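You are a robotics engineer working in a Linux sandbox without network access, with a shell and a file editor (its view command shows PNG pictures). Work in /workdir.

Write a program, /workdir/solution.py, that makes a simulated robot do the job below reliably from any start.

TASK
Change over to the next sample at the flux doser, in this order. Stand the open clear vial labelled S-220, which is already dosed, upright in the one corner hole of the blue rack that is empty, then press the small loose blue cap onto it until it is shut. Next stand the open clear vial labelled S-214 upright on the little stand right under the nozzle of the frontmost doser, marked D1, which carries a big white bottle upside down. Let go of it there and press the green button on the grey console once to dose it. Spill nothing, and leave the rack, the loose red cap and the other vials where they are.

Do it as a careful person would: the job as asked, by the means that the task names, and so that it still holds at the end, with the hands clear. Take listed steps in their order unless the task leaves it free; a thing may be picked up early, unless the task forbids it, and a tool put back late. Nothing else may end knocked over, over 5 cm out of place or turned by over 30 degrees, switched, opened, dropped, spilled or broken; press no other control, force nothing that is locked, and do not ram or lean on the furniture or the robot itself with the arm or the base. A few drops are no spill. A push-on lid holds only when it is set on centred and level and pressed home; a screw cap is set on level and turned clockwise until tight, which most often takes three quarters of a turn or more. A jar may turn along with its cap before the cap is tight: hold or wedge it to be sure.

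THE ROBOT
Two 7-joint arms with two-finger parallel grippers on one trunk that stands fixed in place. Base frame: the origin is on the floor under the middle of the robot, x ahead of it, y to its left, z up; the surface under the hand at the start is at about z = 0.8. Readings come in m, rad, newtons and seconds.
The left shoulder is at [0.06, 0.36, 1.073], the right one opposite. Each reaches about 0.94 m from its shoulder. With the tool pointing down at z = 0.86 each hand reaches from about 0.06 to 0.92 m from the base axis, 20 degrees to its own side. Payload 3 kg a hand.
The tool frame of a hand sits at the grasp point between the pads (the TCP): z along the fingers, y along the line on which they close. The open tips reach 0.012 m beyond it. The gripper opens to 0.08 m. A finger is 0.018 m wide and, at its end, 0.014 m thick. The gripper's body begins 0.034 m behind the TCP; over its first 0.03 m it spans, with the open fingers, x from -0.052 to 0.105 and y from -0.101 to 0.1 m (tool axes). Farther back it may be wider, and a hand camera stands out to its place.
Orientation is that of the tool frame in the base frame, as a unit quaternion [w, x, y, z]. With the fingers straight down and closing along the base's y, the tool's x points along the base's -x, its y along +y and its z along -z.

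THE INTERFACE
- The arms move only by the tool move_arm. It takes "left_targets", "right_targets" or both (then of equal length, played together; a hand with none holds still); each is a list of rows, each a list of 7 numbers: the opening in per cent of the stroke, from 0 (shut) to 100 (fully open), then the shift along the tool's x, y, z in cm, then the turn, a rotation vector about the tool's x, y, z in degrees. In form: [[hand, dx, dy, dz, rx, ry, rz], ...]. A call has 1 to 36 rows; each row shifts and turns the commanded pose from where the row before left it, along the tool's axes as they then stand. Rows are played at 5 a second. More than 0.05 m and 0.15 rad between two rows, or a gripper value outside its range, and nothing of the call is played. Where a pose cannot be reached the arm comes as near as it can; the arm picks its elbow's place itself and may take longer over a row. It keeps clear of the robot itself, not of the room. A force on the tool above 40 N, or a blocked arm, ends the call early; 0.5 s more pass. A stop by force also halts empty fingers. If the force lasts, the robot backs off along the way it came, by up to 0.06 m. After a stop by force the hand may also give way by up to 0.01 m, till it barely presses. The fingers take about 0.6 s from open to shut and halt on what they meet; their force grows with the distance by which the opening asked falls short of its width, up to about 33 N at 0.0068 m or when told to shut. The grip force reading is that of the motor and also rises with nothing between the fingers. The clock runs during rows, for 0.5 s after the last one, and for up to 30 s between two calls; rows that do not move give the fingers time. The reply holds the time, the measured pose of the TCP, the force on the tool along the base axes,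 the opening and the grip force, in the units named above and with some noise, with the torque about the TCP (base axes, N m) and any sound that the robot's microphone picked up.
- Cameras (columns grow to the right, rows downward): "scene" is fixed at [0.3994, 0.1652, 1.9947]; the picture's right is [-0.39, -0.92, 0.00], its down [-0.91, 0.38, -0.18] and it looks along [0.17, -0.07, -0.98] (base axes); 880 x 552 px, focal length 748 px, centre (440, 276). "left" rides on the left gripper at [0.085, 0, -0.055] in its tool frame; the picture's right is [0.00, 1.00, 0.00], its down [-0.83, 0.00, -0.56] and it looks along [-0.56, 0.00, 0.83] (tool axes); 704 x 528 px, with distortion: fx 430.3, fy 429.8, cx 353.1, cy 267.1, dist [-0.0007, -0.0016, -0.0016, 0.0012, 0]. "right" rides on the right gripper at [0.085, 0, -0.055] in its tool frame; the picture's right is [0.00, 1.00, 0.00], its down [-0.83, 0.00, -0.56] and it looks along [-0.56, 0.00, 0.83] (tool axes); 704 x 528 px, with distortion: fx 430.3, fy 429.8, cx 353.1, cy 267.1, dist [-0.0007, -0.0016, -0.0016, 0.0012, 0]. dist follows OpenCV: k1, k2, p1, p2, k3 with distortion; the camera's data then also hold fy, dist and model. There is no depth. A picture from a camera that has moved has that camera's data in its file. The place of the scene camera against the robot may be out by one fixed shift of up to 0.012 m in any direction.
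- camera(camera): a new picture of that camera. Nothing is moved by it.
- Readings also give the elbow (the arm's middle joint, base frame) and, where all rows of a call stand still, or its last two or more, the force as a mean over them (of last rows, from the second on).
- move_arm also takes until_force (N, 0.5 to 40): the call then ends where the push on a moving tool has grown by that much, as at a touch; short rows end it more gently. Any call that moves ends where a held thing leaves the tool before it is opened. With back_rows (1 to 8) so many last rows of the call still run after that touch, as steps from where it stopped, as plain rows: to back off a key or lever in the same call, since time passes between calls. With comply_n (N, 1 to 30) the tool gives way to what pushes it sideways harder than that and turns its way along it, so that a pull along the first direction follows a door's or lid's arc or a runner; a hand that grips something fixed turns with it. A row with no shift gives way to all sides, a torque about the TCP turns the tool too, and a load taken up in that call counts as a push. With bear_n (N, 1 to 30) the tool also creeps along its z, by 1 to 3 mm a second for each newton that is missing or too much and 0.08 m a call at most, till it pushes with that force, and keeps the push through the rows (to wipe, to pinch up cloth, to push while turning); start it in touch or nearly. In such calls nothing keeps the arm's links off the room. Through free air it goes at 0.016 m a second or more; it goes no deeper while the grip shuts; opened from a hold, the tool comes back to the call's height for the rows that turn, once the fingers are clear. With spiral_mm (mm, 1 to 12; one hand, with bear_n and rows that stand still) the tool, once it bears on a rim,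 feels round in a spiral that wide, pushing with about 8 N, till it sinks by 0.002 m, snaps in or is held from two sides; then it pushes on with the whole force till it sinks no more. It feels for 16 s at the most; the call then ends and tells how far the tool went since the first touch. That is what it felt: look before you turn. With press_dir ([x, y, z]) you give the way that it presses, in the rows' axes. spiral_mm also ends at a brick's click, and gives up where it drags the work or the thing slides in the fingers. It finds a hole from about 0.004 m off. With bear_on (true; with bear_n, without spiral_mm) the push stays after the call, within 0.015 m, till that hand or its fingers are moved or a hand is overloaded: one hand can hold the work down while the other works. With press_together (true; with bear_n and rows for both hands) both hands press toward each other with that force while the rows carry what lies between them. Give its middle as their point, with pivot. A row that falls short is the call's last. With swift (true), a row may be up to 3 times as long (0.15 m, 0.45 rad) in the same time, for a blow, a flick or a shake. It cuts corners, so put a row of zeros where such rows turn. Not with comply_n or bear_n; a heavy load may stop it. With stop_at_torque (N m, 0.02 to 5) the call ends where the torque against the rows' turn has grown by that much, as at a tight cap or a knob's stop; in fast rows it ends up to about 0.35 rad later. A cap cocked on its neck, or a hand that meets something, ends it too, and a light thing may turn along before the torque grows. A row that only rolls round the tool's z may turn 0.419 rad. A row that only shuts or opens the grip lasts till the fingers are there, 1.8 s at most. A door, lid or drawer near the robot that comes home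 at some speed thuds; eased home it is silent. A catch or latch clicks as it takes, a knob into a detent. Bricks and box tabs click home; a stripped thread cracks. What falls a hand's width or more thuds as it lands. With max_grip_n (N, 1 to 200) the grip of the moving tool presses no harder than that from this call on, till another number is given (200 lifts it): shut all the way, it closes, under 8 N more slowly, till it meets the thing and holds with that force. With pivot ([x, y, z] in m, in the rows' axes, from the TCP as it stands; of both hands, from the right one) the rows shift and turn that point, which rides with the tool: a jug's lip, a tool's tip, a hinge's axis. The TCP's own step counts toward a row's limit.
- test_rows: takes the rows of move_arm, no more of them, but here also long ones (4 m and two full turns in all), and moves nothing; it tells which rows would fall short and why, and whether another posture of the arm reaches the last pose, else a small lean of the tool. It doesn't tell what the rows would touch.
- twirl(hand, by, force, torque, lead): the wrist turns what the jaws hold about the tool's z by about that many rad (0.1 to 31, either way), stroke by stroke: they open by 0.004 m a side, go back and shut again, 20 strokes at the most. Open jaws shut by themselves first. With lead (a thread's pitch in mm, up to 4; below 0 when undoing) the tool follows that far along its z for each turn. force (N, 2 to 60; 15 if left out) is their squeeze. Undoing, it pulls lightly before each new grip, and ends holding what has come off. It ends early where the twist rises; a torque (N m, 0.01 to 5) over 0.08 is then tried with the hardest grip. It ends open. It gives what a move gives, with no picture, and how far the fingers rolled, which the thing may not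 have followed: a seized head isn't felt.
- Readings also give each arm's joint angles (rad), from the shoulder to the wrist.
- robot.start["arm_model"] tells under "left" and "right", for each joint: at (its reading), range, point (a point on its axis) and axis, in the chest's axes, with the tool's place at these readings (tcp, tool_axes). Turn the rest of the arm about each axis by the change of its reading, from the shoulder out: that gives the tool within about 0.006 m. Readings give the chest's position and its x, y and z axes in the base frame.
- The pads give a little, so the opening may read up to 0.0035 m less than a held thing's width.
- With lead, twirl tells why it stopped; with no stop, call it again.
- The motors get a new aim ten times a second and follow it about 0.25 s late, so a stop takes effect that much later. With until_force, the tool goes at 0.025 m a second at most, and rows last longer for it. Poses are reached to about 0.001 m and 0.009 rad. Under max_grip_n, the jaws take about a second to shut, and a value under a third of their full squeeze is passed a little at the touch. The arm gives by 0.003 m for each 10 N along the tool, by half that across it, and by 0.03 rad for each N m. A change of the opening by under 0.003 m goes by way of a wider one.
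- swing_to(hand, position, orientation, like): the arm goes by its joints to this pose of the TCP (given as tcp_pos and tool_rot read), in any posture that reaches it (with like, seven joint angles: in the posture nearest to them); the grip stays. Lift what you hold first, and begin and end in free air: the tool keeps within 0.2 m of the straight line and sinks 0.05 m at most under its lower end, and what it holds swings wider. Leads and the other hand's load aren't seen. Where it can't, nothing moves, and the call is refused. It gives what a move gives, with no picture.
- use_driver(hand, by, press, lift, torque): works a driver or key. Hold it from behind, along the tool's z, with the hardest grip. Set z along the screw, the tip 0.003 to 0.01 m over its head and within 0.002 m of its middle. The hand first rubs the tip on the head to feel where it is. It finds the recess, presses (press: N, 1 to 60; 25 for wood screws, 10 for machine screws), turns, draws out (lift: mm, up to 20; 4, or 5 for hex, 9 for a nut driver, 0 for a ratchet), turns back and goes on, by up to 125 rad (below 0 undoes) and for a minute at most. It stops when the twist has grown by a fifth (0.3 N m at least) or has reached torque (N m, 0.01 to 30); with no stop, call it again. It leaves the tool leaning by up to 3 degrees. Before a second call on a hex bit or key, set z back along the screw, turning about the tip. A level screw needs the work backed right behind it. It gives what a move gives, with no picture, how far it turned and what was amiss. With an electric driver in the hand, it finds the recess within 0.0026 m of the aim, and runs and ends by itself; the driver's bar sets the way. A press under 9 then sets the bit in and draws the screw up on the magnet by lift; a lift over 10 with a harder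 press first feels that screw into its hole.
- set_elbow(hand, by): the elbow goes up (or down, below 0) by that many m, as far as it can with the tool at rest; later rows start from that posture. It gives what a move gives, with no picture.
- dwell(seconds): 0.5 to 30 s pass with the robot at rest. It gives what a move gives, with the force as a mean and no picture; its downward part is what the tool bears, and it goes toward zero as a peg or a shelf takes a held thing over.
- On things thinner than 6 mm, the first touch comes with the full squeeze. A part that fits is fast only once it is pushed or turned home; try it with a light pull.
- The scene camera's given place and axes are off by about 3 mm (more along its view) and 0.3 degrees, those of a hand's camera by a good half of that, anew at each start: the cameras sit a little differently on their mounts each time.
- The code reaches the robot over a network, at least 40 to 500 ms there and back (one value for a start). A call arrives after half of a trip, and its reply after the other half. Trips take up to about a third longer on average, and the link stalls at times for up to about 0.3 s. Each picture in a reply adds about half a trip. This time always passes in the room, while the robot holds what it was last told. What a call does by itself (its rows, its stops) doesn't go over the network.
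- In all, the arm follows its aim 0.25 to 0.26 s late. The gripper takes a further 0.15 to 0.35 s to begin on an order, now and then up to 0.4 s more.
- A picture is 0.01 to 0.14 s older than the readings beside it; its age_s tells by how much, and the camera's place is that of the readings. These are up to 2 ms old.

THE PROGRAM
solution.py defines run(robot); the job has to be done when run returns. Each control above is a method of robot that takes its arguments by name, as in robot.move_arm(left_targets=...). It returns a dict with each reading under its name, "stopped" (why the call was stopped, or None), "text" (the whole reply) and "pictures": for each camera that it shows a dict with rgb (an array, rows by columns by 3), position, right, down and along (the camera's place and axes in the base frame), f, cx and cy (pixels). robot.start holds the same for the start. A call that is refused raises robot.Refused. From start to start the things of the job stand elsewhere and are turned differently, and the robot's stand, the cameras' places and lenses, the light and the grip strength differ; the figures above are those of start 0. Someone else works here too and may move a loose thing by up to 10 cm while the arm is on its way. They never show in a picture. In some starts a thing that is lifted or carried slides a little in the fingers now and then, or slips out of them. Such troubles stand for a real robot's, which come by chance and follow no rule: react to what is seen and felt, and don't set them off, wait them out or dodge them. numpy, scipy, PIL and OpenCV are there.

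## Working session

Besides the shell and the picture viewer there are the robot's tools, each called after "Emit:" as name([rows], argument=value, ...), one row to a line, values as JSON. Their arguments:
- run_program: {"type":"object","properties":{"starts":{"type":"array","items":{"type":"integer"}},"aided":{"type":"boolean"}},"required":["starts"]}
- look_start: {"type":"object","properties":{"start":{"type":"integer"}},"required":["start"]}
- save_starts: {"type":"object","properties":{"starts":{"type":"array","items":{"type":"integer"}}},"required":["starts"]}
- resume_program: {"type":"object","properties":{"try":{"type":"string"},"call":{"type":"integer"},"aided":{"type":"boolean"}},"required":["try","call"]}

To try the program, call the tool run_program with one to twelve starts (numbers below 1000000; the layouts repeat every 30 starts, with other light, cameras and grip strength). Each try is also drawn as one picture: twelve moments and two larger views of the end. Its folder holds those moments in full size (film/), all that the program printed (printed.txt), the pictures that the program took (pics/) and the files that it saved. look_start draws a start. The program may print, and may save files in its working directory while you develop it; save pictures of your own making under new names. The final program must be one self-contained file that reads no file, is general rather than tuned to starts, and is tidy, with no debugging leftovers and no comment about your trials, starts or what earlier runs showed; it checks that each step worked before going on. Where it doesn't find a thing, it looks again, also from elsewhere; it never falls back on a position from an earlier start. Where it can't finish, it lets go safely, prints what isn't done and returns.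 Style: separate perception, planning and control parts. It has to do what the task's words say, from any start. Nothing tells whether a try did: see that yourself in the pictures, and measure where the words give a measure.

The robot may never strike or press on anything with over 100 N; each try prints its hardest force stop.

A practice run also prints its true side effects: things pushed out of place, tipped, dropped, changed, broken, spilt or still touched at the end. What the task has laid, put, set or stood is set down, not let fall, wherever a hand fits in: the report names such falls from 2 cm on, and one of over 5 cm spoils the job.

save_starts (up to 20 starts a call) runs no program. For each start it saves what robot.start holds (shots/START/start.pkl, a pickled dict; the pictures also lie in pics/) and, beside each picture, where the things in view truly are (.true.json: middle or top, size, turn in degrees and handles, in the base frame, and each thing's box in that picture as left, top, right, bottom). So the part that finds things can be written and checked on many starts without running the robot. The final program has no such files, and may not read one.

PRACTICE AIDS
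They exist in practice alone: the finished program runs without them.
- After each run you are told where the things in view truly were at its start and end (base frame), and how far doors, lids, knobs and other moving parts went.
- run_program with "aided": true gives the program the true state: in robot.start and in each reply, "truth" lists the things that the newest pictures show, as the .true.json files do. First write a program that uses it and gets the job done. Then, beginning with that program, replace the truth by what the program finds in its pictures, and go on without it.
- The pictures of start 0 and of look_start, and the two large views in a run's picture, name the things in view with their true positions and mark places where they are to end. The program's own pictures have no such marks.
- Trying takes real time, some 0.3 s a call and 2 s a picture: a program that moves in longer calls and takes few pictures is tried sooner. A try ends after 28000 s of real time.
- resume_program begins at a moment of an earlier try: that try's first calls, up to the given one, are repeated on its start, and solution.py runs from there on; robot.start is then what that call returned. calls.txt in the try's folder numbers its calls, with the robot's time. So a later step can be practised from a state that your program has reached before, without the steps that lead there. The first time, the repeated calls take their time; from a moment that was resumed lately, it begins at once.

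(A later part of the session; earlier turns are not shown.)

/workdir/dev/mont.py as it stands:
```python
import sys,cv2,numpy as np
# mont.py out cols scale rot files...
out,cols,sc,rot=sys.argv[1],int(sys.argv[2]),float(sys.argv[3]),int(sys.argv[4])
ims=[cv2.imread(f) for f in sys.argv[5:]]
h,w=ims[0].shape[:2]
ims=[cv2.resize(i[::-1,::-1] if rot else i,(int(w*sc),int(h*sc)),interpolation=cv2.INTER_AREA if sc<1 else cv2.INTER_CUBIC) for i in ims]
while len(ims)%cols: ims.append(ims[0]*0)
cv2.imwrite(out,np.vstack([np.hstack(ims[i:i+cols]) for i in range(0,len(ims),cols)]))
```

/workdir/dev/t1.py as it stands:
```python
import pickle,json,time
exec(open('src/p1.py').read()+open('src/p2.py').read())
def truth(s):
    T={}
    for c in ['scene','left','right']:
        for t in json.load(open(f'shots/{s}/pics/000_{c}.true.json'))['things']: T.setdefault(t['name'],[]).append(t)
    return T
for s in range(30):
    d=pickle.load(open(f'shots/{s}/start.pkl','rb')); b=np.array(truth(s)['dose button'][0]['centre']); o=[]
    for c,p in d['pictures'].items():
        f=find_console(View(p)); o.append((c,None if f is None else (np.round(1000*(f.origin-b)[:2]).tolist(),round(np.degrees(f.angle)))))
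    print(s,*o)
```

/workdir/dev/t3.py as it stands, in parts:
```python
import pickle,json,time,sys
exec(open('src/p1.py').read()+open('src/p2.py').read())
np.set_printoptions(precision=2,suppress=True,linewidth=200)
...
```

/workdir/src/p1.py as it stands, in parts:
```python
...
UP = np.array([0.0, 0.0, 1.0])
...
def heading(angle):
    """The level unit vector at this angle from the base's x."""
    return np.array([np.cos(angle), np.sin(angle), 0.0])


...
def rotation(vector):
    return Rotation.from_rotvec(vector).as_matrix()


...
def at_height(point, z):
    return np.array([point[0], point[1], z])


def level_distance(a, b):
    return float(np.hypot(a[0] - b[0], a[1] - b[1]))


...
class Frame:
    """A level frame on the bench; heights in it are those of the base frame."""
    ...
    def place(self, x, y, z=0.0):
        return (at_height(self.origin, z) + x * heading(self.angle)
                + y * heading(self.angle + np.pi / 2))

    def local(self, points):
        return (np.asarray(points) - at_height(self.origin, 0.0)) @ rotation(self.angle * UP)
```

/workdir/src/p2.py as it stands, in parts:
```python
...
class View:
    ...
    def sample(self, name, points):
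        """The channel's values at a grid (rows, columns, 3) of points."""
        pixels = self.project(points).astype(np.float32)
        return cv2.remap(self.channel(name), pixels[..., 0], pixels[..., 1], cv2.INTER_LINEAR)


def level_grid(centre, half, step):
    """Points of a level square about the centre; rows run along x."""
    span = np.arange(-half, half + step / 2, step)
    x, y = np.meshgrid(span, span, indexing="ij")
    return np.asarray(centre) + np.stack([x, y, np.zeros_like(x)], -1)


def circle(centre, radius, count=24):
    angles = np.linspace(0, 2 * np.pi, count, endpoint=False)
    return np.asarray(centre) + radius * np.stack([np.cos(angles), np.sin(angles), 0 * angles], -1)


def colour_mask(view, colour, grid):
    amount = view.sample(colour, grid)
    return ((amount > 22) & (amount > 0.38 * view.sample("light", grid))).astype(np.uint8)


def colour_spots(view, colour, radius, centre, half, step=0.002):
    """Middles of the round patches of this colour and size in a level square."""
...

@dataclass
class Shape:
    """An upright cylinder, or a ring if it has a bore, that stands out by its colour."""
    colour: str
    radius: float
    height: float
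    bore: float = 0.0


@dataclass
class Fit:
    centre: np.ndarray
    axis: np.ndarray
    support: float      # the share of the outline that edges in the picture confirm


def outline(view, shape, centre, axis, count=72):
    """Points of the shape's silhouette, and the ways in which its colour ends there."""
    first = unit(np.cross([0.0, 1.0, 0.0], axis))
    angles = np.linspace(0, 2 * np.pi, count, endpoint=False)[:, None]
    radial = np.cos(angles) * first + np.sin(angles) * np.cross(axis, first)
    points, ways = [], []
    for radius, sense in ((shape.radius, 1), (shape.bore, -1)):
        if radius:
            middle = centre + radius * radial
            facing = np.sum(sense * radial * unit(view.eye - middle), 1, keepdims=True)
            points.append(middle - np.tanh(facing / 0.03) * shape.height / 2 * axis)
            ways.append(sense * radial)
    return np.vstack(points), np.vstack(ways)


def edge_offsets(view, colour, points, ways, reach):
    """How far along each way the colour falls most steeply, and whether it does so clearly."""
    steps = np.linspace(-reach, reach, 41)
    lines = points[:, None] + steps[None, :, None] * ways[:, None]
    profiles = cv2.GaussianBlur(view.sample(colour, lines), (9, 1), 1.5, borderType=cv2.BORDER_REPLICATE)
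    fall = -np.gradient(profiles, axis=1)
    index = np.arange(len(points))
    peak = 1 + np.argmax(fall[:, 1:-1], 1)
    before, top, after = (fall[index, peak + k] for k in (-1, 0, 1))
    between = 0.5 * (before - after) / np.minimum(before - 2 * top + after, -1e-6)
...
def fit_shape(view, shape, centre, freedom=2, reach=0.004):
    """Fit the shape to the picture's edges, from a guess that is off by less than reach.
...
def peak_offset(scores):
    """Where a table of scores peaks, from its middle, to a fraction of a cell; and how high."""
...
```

```bash
cd /workdir; python3 - <<'E'
s=open('src/p1.py').read()
s+='''

@dataclass
class Pose:
    position: np.ndarray
    axes: np.ndarray

    def shifted(self, shift):
        return Pose(self.position + shift, self.axes)


# ----------------------------------------------------------------------------
# The things of the job
# ----------------------------------------------------------------------------

@dataclass
class Shape:
    """An upright cylinder, or a ring if it has a bore, that stands out by its colour."""
    colour: str
    radius: float
    height: float
    bore: float = 0.0


RIM = Shape("white", 0.01633, 0.002, bore=0.01473)      # of an open vial
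CAP = Shape("blue", 0.018, 0.008)
CUP = Shape("white", 0.024, 0.020)                      # the stand under a doser

BENCH = 0.8
VIAL_HEIGHT = 0.061             # from a vial's foot to the middle of its rim
VIAL_WIDTH = 0.031
CAP_WIDTH = 0.0365

PANEL_TOP = 0.85
BUTTON_TOP = 0.861
BUTTON_TRAVEL = 0.004
CONSOLE_BOX = ((-0.04, 0.12), (-0.13, 0.285))           # about the green button

RACK_TOP = 0.843
RACK_HALF = np.array([0.087, 0.043])
RACK_HOLES = np.array([[x, y] for y in (-0.021, 0.021) for x in (-0.063, -0.021, 0.021, 0.063)])
RACKED_RIM = 0.804 + VIAL_HEIGHT                        # also the middle of a cap that is shut

CUP_FLOOR = 0.995
CUP_MIDDLE = 0.997
CUP_TOP = 0.995 + 0.015
'''
open('src/p1.py','w').write(s)
s=open('src/p2.py').read()
a=s.index('@dataclass\nclass Shape'); b=s.index('@dataclass\nclass Fit')
s=s[:a]+s[b:]
open('src/p2.py','w').write(s)
E
cat > src/p2b.py <<'E'


def ring_spots(view, radius, gap, centre, half, step=0.001):
    """Middles of the thin bright rings of this radius in a level square."""
    grid = level_grid(centre, half + radius + gap, step)
    image = view.sample("white", grid)

    def shifted(offset):
        move = np.array([[1.0, 0.0, -offset[1] / step], [0.0, 1.0, -offset[0] / step]])
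        return cv2.warpAffine(image, move, image.shape[::-1])

    ways = circle(np.zeros(3), 1.0)
    votes = np.zeros_like(image)
    for way in ways:
        inside, on, outside = (shifted(way * (radius + k * gap)) for k in (-1, 0, 1))
        votes += np.clip((on - np.maximum(inside, outside)) / 12, 0, 1) / len(ways)
    votes = cv2.GaussianBlur(votes, (0, 0), 0.7)
    peaks = (votes > 0.58) & (votes == cv2.dilate(votes, np.ones((15, 15), np.uint8)))
    return list(grid[peaks & np.all(np.abs(grid - centre) <= half, -1)])


def confirmed(view, shape, spots, centre):
    """The fitted middles of the spots that do have this shape, nearest to the centre first."""
    fits = [fit_shape(view, shape, spot) for spot in spots]
    return sorted((fit.centre for fit in fits if fit.support > 0.5), key=lambda at: level_distance(at, centre))


def find_rims(view, centre, half):
    """The rims of the open vials that are as high as the centre."""
    return confirmed(view, RIM, ring_spots(view, 0.0155, 0.003, centre, half), centre)


def find_caps(view, centre, half):
    return confirmed(view, CAP, colour_spots(view, "blue", CAP.radius, centre, half), centre)


def find_cups(view, centre, half):
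    spots = ring_spots(view, 0.0205, 0.005, at_height(centre, CUP_TOP), half)
    return confirmed(view, CUP, [at_height(spot, CUP_MIDDLE) for spot in spots], centre)


def find_lids(view, centre, half):
    """Outlines of the tops of the red cap and of the jars."""
    kinds = (("red", 0.0185, BENCH + 0.008), ("red", 0.028, BENCH + 0.066), ("blue", 0.028, BENCH + 0.066))
    return [circle(spot, radius + 0.002, 72) for colour, radius, top in kinds
            for spot in colour_spots(view, colour, radius, at_height(centre, top), half)]


def fit_freely(view, shape, guess, ways):
    """The shape's place and tilt, where it may have slid from the guess along two ways."""
    steps = sorted(product(np.arange(-4, 5), np.arange(-1, 2)), key=np.linalg.norm)
    best = Fit(guess, UP, 0.0)
    for step in steps:
        rough = fit_shape(view, shape, guess + 0.004 * np.dot(step, ways), freedom=3)
        fit = fit_shape(view, shape, rough.centre, freedom=5) if rough.support > 0.25 else rough
        if fit.support > best.support and np.linalg.norm(fit.centre - guess) < 0.025:
            best = fit
        if best.support > 0.75:
            break
    return best


def rack_pattern(angle, step):
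    """Weights that favour blue on the rack's deck, and none in its holes or around it."""
    points = Frame(np.zeros(3), angle).local(level_grid(np.zeros(3), 0.105, step))
    beyond = np.max(np.abs(points[..., :2]) - RACK_HALF, -1)
    to_hole = np.min(np.linalg.norm(points[..., None, :2] - RACK_HOLES, axis=-1), -1)
    deck = (beyond < 0) & (to_hole > 0.019)
    bare = ((beyond >= 0) & (beyond < 0.006)) | (to_hole < 0.012)
    return ((1.0 * deck - bare) / deck.sum()).astype(np.float32)


def match_rack(view, centre, half, angles, step):
    """The frame in which the rack's pattern fits best, if it fits well."""
    centre = at_height(centre, RACK_TOP)
    blue = colour_mask(view, "blue", level_grid(centre, half + 0.105, step)).astype(np.float32)
    frame, best = None, 0.45
    for angle in angles:
        offset, score = peak_offset(cv2.matchTemplate(blue, rack_pattern(angle, step), cv2.TM_CCORR))
        if score > best:
            frame, best = Frame(centre + np.r_[offset * step, 0.0], angle), score
    return frame


@dataclass
class Rack:
    frame: Frame
    contents: list      # for each hole "empty", "open" or "capped"

    def hole(self, index, z=RACKED_RIM):
        return self.frame.place(*RACK_HOLES[index], z)

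    def covers(self, point):
        return bool(np.all(np.abs(self.frame.local(point)[:2]) < RACK_HALF))


def find_rack(view, centre, half):
    rough = match_rack(view, centre, half, np.radians(np.arange(0, 180, 4)), 0.003)
    frame = rough and match_rack(view, rough.origin, 0.009, rough.angle + np.radians(np.arange(-4, 4.1, 0.5)), 0.001)
    if frame is None:
        return None
    rack = Rack(frame, [])
    deck = np.median(view.sample("light", np.array([[frame.place(x, 0.0, RACK_TOP) for x in (-0.042, 0.0, 0.042)]])))
    for index in range(len(RACK_HOLES)):
        inside = np.percentile(view.sample("light", level_grid(rack.hole(index, RACK_TOP), 0.007, 0.001)), 75)
        if find_rims(view, rack.hole(index), 0.007):
            rack.contents.append("open")
        else:
            rack.contents.append("empty" if inside < 0.55 * deck else "capped")
    return rack
E
cat > src/p3.py <<'E'


# ----------------------------------------------------------------------------
# Planning
# ----------------------------------------------------------------------------

SHOULDERS = {"left": np.array([0.06, 0.36, 1.073]), "right": np.array([0.06, -0.36, 1.073])}
EASY_REACH = (0.36, 0.775)      # level distances from the shoulder
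CAMERA_PLACE = np.array([0.085, 0.0, -0.055])       # in the tool's frame
CAMERA_TILT = np.radians(34.1)                      # from the tool's z towards its -x
FINGER_TIP = 0.012                                  # beyond the TCP


def fingers_down(position, yaw, lean=0.0):
    """The camera stands behind the fingers and looks along heading(yaw); they lean that way."""
    axes = rotation(yaw * UP) @ np.diag([-1.0, 1.0, -1.0]) @ rotation([0.0, lean, 0.0])
    return Pose(np.asarray(position, float), axes)


def fingers_level(position, yaw, dip=0.0):
    """The fingers point along heading(yaw), dipped, with the camera on top."""
    forward = np.cos(dip) * heading(yaw) - np.sin(dip) * UP
    across = heading(yaw - np.pi / 2)
    return Pose(np.asarray(position, float), np.column_stack([np.cross(across, forward), across, forward]))
E
python3 - <<'E'
exec(open('/workdir/src/p1.py').read()+open('/workdir/src/p3.py').read())
np.set_printoptions(precision=3,suppress=True)
A=fingers_down([0,0,0],0).axes@rotation([0,CAMERA_TILT,0]); print(A, A@CAMERA_PLACE, A@[-0.56,0,0.83])
E
sed -n 1,60p dev/kin.py
```

```text
[[-0.828  0.    -0.561]
 [ 0.     1.     0.   ]
 [ 0.561  0.    -0.828]] [-0.04   0.     0.093] [-0.002  0.    -1.001]
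import numpy as np,pickle
from scipy.spatial.transform import Rotation as Rot
D=pickle.load(open('/workdir/shots/0/start.pkl','rb'))
CH=np.array([0,0,1.073])
def rod(a,t):
    K=np.array([[0,-a[2],a[1]],[a[2],0,-a[0]],[-a[1],a[0],0]]); return np.eye(3)+np.sin(t)*K+(1-np.cos(t))*K@K
class K:
    def __init__(s,h):
        m=D['arm_model'][h]; s.at=np.array(m['at']); s.rg=np.array(m['range']); s.pt=np.array(m['point'])+CH; s.ax=np.array(m['axis']); s.ax/=np.linalg.norm(s.ax,axis=1)[:,None]
        s.tcp=np.array(m['tcp'])+CH; s.R=Rot.from_matrix(np.array(m['tool_axes']).T).as_matrix()
    def fk(s,q):
        R=np.eye(3); t=np.zeros(3); P=[];A=[]
        for i in range(7):
            P.append(R@s.pt[i]+t); A.append(R@s.ax[i]); r=rod(s.ax[i],q[i]-s.at[i]); t=t+R@(s.pt[i]-r@s.pt[i]); R=R@r
        return R@s.tcp+t,R@s.R,np.array(P),np.array(A)
    def ik(s,p,R,q,it=60):
        q=np.array(q,float)
        for _ in range(it):
            t,Q,P,A=s.fk(q); e=np.r_[p-t,0.3*Rot.from_matrix(R@Q.T).as_rotvec()]
            if np.linalg.norm(e)<1e-4: return q
            J=np.vstack([np.cross(A,t-P).T,0.3*A.T]); d=J.T@np.linalg.solve(J@J.T+1e-4*np.eye(6),e)
            d*=min(1,0.4/np.abs(d).max()); q=np.clip(q+d,s.rg[:,0],s.rg[:,1])
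        return None
def side(a,up=False,th=0):
    z=np.array([np.cos(a)*np.cos(th),np.sin(a)*np.cos(th),-np.sin(th)]); y=np.array([-np.sin(a),np.cos(a),0])*(-1 if up else 1)
    return np.stack([np.cross(y,z),y,z],1)
```

```bash
cd /workdir; cat > /tmp/a.py <<'E'
exec(open('/workdir/src/p1.py').read()+open('/workdir/src/p3.py').read())
import sys; sys.path.insert(0,'dev'); import kin
np.set_printoptions(precision=2,suppress=True,linewidth=200)
k=kin.K('right'); print(k.rg.T); t,R,P,A=k.fk(k.at); print((P-t)@R)
S=SHOULDERS['right']
for h in(0.2,0.4):
 for turn in(0,-0.8,-1.57,1.57,2.4):
  o=''
  for d in np.arange(0.2,0.86,0.05):
    az=0.3; p=at_height(S+d*heading(az),0.86+h); ax=fingers_down(p,az+turn,CAMERA_TILT).axes
    best=-9
    for q0 in (k.at,k.at+[0,0.4,0,-0.4,0,0,-turn]):
        q=k.ik(p-ax@CAMERA_PLACE,ax,q0)
        if q is not None: best=max(best,np.min(np.minimum(q-k.rg[:,0],k.rg[:,1]-q)))
    o+=' %.2f:%s'%(d,'--- ' if best<-1 else '%.2f'%best)
  print(h,turn,o)
for lean in(0,-0.1,-0.2,-0.3):
  o=''
  for d in np.arange(0.74,0.9,0.02):
    p=at_height(S+d*heading(0.5),0.9); q=k.ik(p,fingers_down(p,0.5,lean).axes,k.at+[0,0.4,0,-0.4,0,0,0]); o+=' %.2f:%s'%(d,'--' if q is None else '%.2f'%q[3])
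  print(lean,o)
E
python3 /tmp/a.py
```

```text
[[-2.86 -1.73 -2.86  0.1  -2.86 -0.58 -3.65]
 [ 2.86  1.73  2.86  3.04  2.86  3.12  2.08]]
[[ 0.53 -0.15  0.2 ]
 [ 0.53 -0.15  0.2 ]
 [ 0.53 -0.15 -0.12]
 [ 0.45 -0.13 -0.12]
 [ 0.08 -0.02 -0.21]
 [ 0.08 -0.02 -0.21]
 [ 0.    0.   -0.1 ]]
0.2 0  0.20:0.29 0.25:0.44 0.30:0.59 0.35:0.76 0.40:0.94 0.45:1.14 0.50:1.27 0.55:1.10 0.60:0.88 0.65:---  0.70:---  0.75:---  0.80:---  0.85:--- 
0.2 -0.8  0.20:0.20 0.25:0.33 0.30:0.48 0.35:0.63 0.40:0.80 0.45:0.98 0.50:1.17 0.55:1.24 0.60:1.07 0.65:0.84 0.70:---  0.75:---  0.80:---  0.85:--- 
0.2 -1.57  0.20:---  0.25:0.07 0.30:0.20 0.35:0.33 0.40:0.48 0.45:0.63 0.50:0.79 0.55:0.96 0.60:1.08 0.65:1.02 0.70:0.95 0.75:0.86 0.80:---  0.85:--- 
0.2 1.57  0.20:---  0.25:0.06 0.30:0.19 0.35:0.33 0.40:0.47 0.45:0.63 0.50:0.79 0.55:0.96 0.60:1.15 0.65:1.23 0.70:1.08 0.75:0.87 0.80:---  0.85:--- 
0.2 2.4  0.20:---  0.25:---  0.30:---  0.35:---  0.40:0.11 0.45:0.26 0.50:0.42 0.55:0.57 0.60:0.73 0.65:0.90 0.70:1.08 0.75:1.22 0.80:1.09 0.85:0.91
0.4 0  0.20:0.67 0.25:0.80 0.30:0.94 0.35:1.10 0.40:1.17 0.45:1.12 0.50:1.04 0.55:0.74 0.60:---  0.65:---  0.70:---  0.75:---  0.80:---  0.85:--- 
0.4 -0.8  0.20:0.59 0.25:0.70 0.30:0.82 0.35:0.96 0.40:1.12 0.45:1.28 0.50:1.25 0.55:1.16 0.60:0.75 0.65:---  0.70:---  0.75:---  0.80:---  0.85:--- 
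0.4 -1.57  0.20:0.38 0.25:0.45 0.30:0.54 0.35:0.64 0.40:0.76 0.45:0.90 0.50:0.92 0.55:0.89 0.60:0.85 0.65:0.80 0.70:0.73 0.75:---  0.80:---  0.85:--- 
0.4 1.57  0.20:0.38 0.25:0.44 0.30:0.53 0.35:0.63 0.40:0.76 0.45:0.89 0.50:1.04 0.55:1.22 0.60:1.42 0.65:1.28 0.70:0.96 0.75:---  0.80:---  0.85:--- 
0.4 2.4  0.20:0.14 0.25:0.16 0.30:0.21 0.35:0.28 0.40:0.37 0.45:0.48 0.50:0.60 0.55:0.74 0.60:0.89 0.65:1.06 0.70:1.25 0.75:1.43 0.80:1.20 0.85:0.80
0  0.74:1.34 0.76:1.19 0.78:1.01 0.80:0.74 0.82:-- 0.84:-- 0.86:-- 0.88:-- 0.90:--
-0.1  0.74:1.46 0.76:1.34 0.78:1.20 0.80:1.02 0.82:0.75 0.84:-- 0.86:-- 0.88:-- 0.90:--
-0.2  0.74:1.57 0.76:1.46 0.78:1.34 0.80:1.19 0.82:1.01 0.84:0.74 0.86:-- 0.88:-- 0.90:--
-0.3  0.74:1.66 0.76:1.56 0.78:1.45 0.80:1.32 0.82:1.18 0.84:0.99 0.86:0.69 0.88:-- 0.90:--
```

```bash
cd /workdir; python3 dev/mont.py /tmp/m.png 2 1.0 0 shots/12/pics/000_scene.png shots/25/pics/000_scene.png shots/6/pics/000_scene.png shots/7/pics/000_scene.png; ls runs/009_start25 runs/009_start25/film | head -40
```

```text
runs/009_start25:
calls.txt
film
film.png
pics
printed.txt
solution.py
views.pkl

runs/009_start25/film:
00_0s.png
01_6s.png
02_21s.png
03_28s.png
04_40s.png
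05_46s.png
06_60s.png
07_68s.png
08_82s.png
09_88s.png
10_102s.png
11_103s.png
```

View /tmp/m.png

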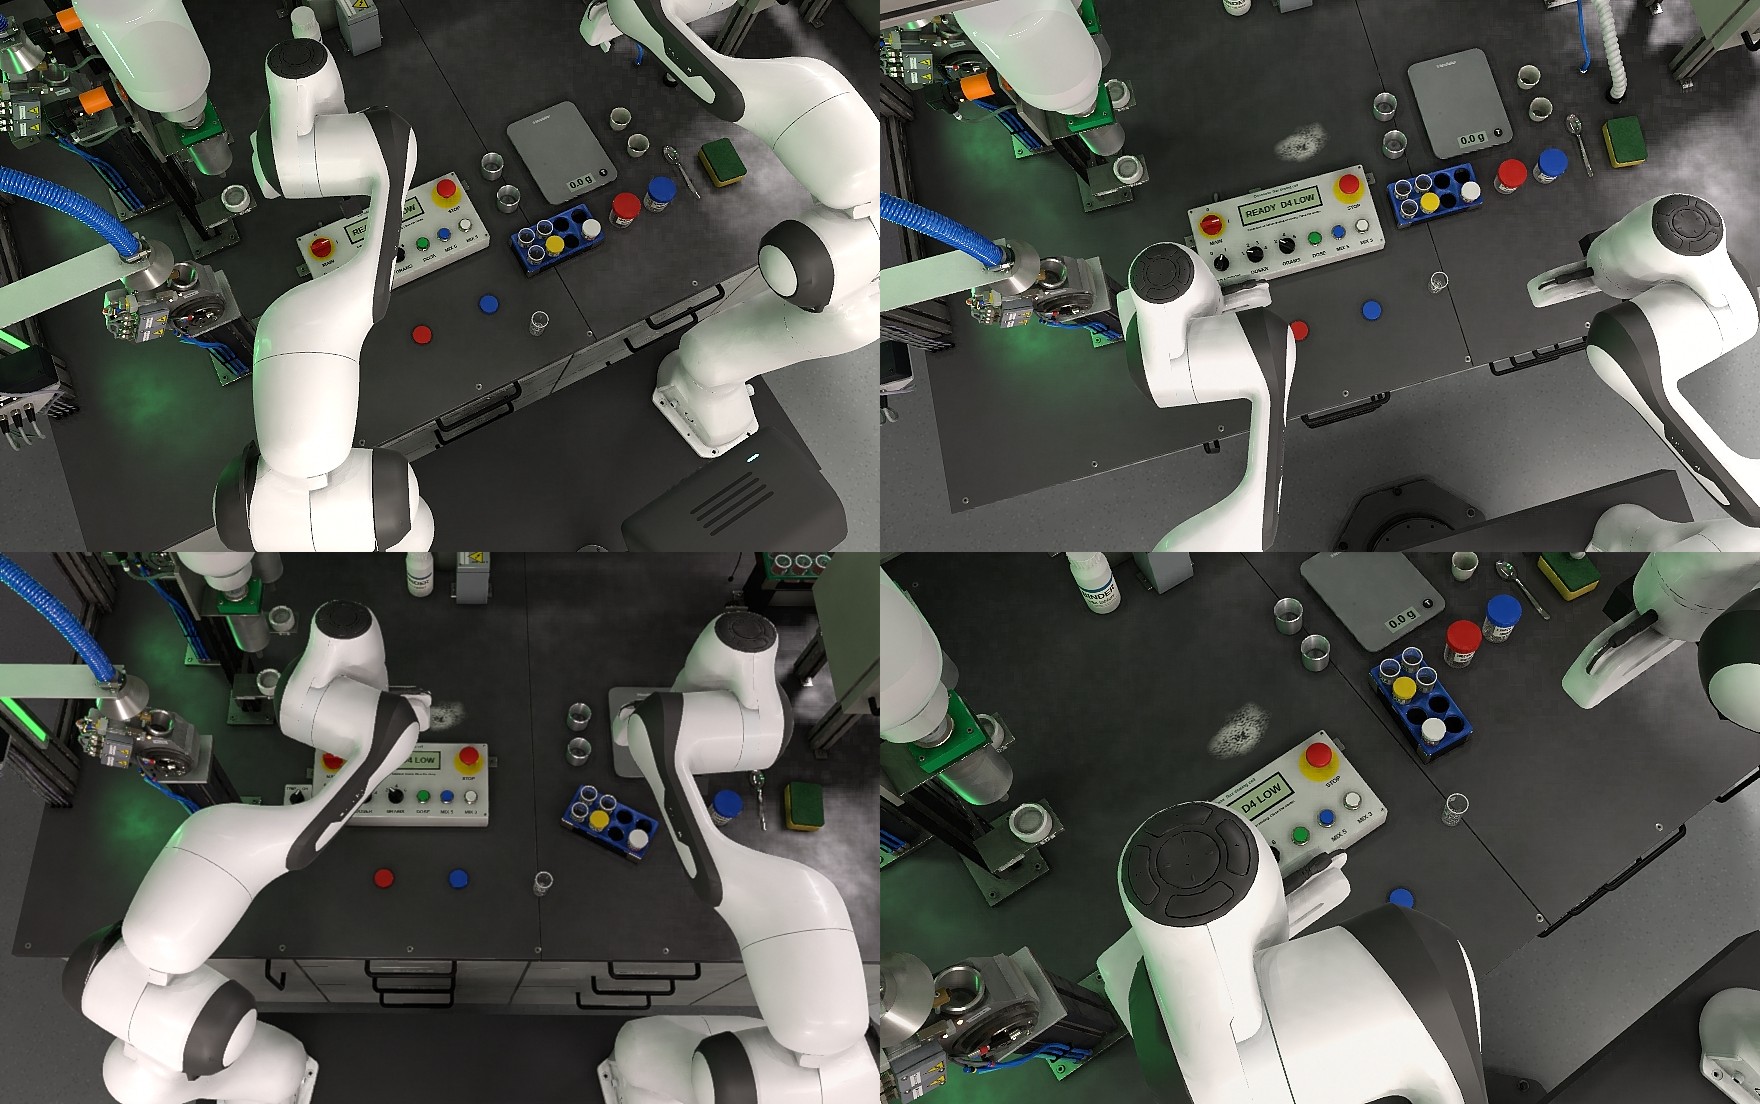

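```bash
cd /workdir; cat > /tmp/b.py <<'E'
exec(open('dev/t1.py').read().split("for s in range")[0])
o=[]
for s in range(30):
    T=truth(s); d=pickle.load(open(f'shots/{s}/start.pkl','rb')); b=np.array(T['dose button'][0]['centre'])
    o.append([s,*b[:2],*d['left_tcp_pos'],*d['right_tcp_pos'],np.abs(np.array(d['left_tool_rot'])-[0,0,1,0]).max(),np.abs(np.array(d['right_tool_rot'])-[0,0,1,0]).max()])
np.set_printoptions(precision=2,suppress=True,linewidth=200); print(np.array(o))
T=truth(0)
for k,v in T.items(): print(k,{a:b for a,b in v[0].items() if a not in('name','box')})
E
python3 /tmp/b.py
```

```text
[[ 0.    0.73  0.07  0.47  0.22  1.24  0.59 -0.21  1.27  0.    0.  ]
 [ 1.    0.68  0.02  0.52  0.22  1.23  0.49 -0.3   1.25  0.    0.  ]
 [ 2.    0.68  0.07  0.54  0.23  1.22  0.49 -0.17  1.27  0.    0.  ]
 [ 3.    0.73  0.02  0.57  0.2   1.28  0.5  -0.26  1.25  0.    0.  ]
 [ 4.    0.68 -0.03  0.47  0.1   1.27  0.45 -0.29  1.2   0.    0.  ]
 [ 5.    0.73  0.07  0.59  0.24  1.21  0.6  -0.22  1.27  0.    0.  ]
 [ 6.    0.58  0.07  0.52  0.15  1.22  0.48 -0.31  1.26  0.    0.  ]
 [ 7.    0.68  0.02  0.5   0.2   1.28  0.51 -0.27  1.27  0.    0.  ]
 [ 8.    0.68  0.07  0.61  0.28  1.27  0.51 -0.19  1.2   0.    0.  ]
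 [ 9.    0.73  0.07  0.57  0.26  1.19  0.53 -0.18  1.25  0.    0.  ]
 [10.    0.58 -0.03  0.51  0.08  1.28  0.54 -0.28  1.18  0.    0.  ]
 [11.    0.73  0.07  0.56  0.23  1.27  0.66 -0.21  1.19  0.    0.  ]
 [12.    0.53  0.02  0.52  0.17  1.26  0.56 -0.38  1.25  0.    0.  ]
 [13.    0.68  0.02  0.55  0.16  1.27  0.52 -0.36  1.28  0.    0.  ]
 [14.    0.63  0.02  0.46  0.15  1.28  0.52 -0.21  1.27  0.    0.  ]
 [15.    0.68  0.02  0.48  0.2   1.2   0.56 -0.26  1.26  0.    0.  ]
 [16.    0.58 -0.03  0.63  0.2   1.19  0.47 -0.29  1.19  0.    0.  ]
 [17.    0.73  0.02  0.65  0.2   1.23  0.45 -0.26  1.22  0.    0.  ]
 [18.    0.53  0.02  0.55  0.2   1.23  0.51 -0.32  1.23  0.    0.  ]
 [19.    0.58 -0.03  0.48  0.05  1.28  0.45 -0.29  1.21  0.    0.  ]
 [20.    0.68  0.02  0.6   0.22  1.21  0.47 -0.3   1.23  0.    0.  ]
 [21.    0.58 -0.03  0.58  0.18  1.18  0.53 -0.37  1.19  0.    0.  ]
 [22.    0.78 -0.03  0.54  0.13  1.2   0.47 -0.3   1.25  0.    0.  ]
 [23.    0.68  0.07  0.48  0.19  1.19  0.56 -0.18  1.25  0.    0.  ]
 [24.    0.68  0.02  0.53  0.18  1.25  0.47 -0.29  1.27  0.    0.  ]
 [25.    0.78  0.07  0.61  0.28  1.22  0.51 -0.25  1.27  0.    0.  ]
 [26.    0.58 -0.03  0.61  0.12  1.2   0.48 -0.33  1.22  0.    0.  ]
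 [27.    0.68 -0.03  0.52  0.13  1.2   0.48 -0.33  1.18  0.    0.  ]
 [28.    0.73  0.02  0.59  0.21  1.24  0.6  -0.34  1.23  0.    0.  ]
 [29.    0.78 -0.03  0.47  0.11  1.28  0.51 -0.26  1.21  0.    0.  ]]
dosed sample vial {'centre': [0.442, -0.095, 0.831], 'size': [0.032, 0.031, 0.062], 'yaw': -150.0, 'tilt': 0, 'foot_top_z': [0.8, 0.862]}
corner blue rack well {'top': [0.702, -0.248, 0.804], 'size': [0.035, 0.035], 'yaw': -90.0}
sample vial {'centre': [0.66, -0.122, 0.835], 'size': [0.032, 0.031, 0.062], 'yaw': -90.0, 'tilt': 0, 'foot_top_z': [0.804, 0.866]}
first doser stand {'top': [0.906, 0.369, 0.995], 'size': [0.035, 0.035], 'yaw': -90.0}
dose button {'centre': [0.729, 0.072, 0.856], 'handles': [[0.729, 0.072, 0.861]], 'moves': 'slides', 'axis': [0.0, 0.0, -1.0], 'now': -0.0, 'shut_open': [0.0, 0.004]}
front mixer clamp {'centre': [0.671, 0.484, 1.268], 'handles': [[0.671, 0.496, 1.276]], 'moves': 'turns', 'axis': [0.0, 0.44, -0.9], 'pivot': [0.671, 0.493, 1.236], 'now': 0.0, 'shut_open': [0.0, 155.0]}
front mixer cup {'centre': [0.682, 0.483, 1.206], 'moves': 'turns', 'axis': [0.0, -0.44, 0.9], 'pivot': [0.682, 0.473, 1.226], 'now': 0.0, 'shut_open': [0.0, 360.0]}
vial cap {'centre': [0.66, -0.248, 0.865], 'size': [0.037, 0.036, 0.008], 'yaw': -90.0, 'tilt': 0, 'foot_top_z': [0.861, 0.869]}
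jar lid {'centre': [0.674, -0.34, 0.859], 'size': [0.056, 0.056, 0.013], 'yaw': -90.0, 'tilt': 0, 'foot_top_z': [0.852, 0.865]}
rejected sample vial {'centre': [0.66, -0.248, 0.835], 'size': [0.032, 0.031, 0.062], 'yaw': -90.0, 'tilt': 0, 'foot_top_z': [0.804, 0.866]}
```

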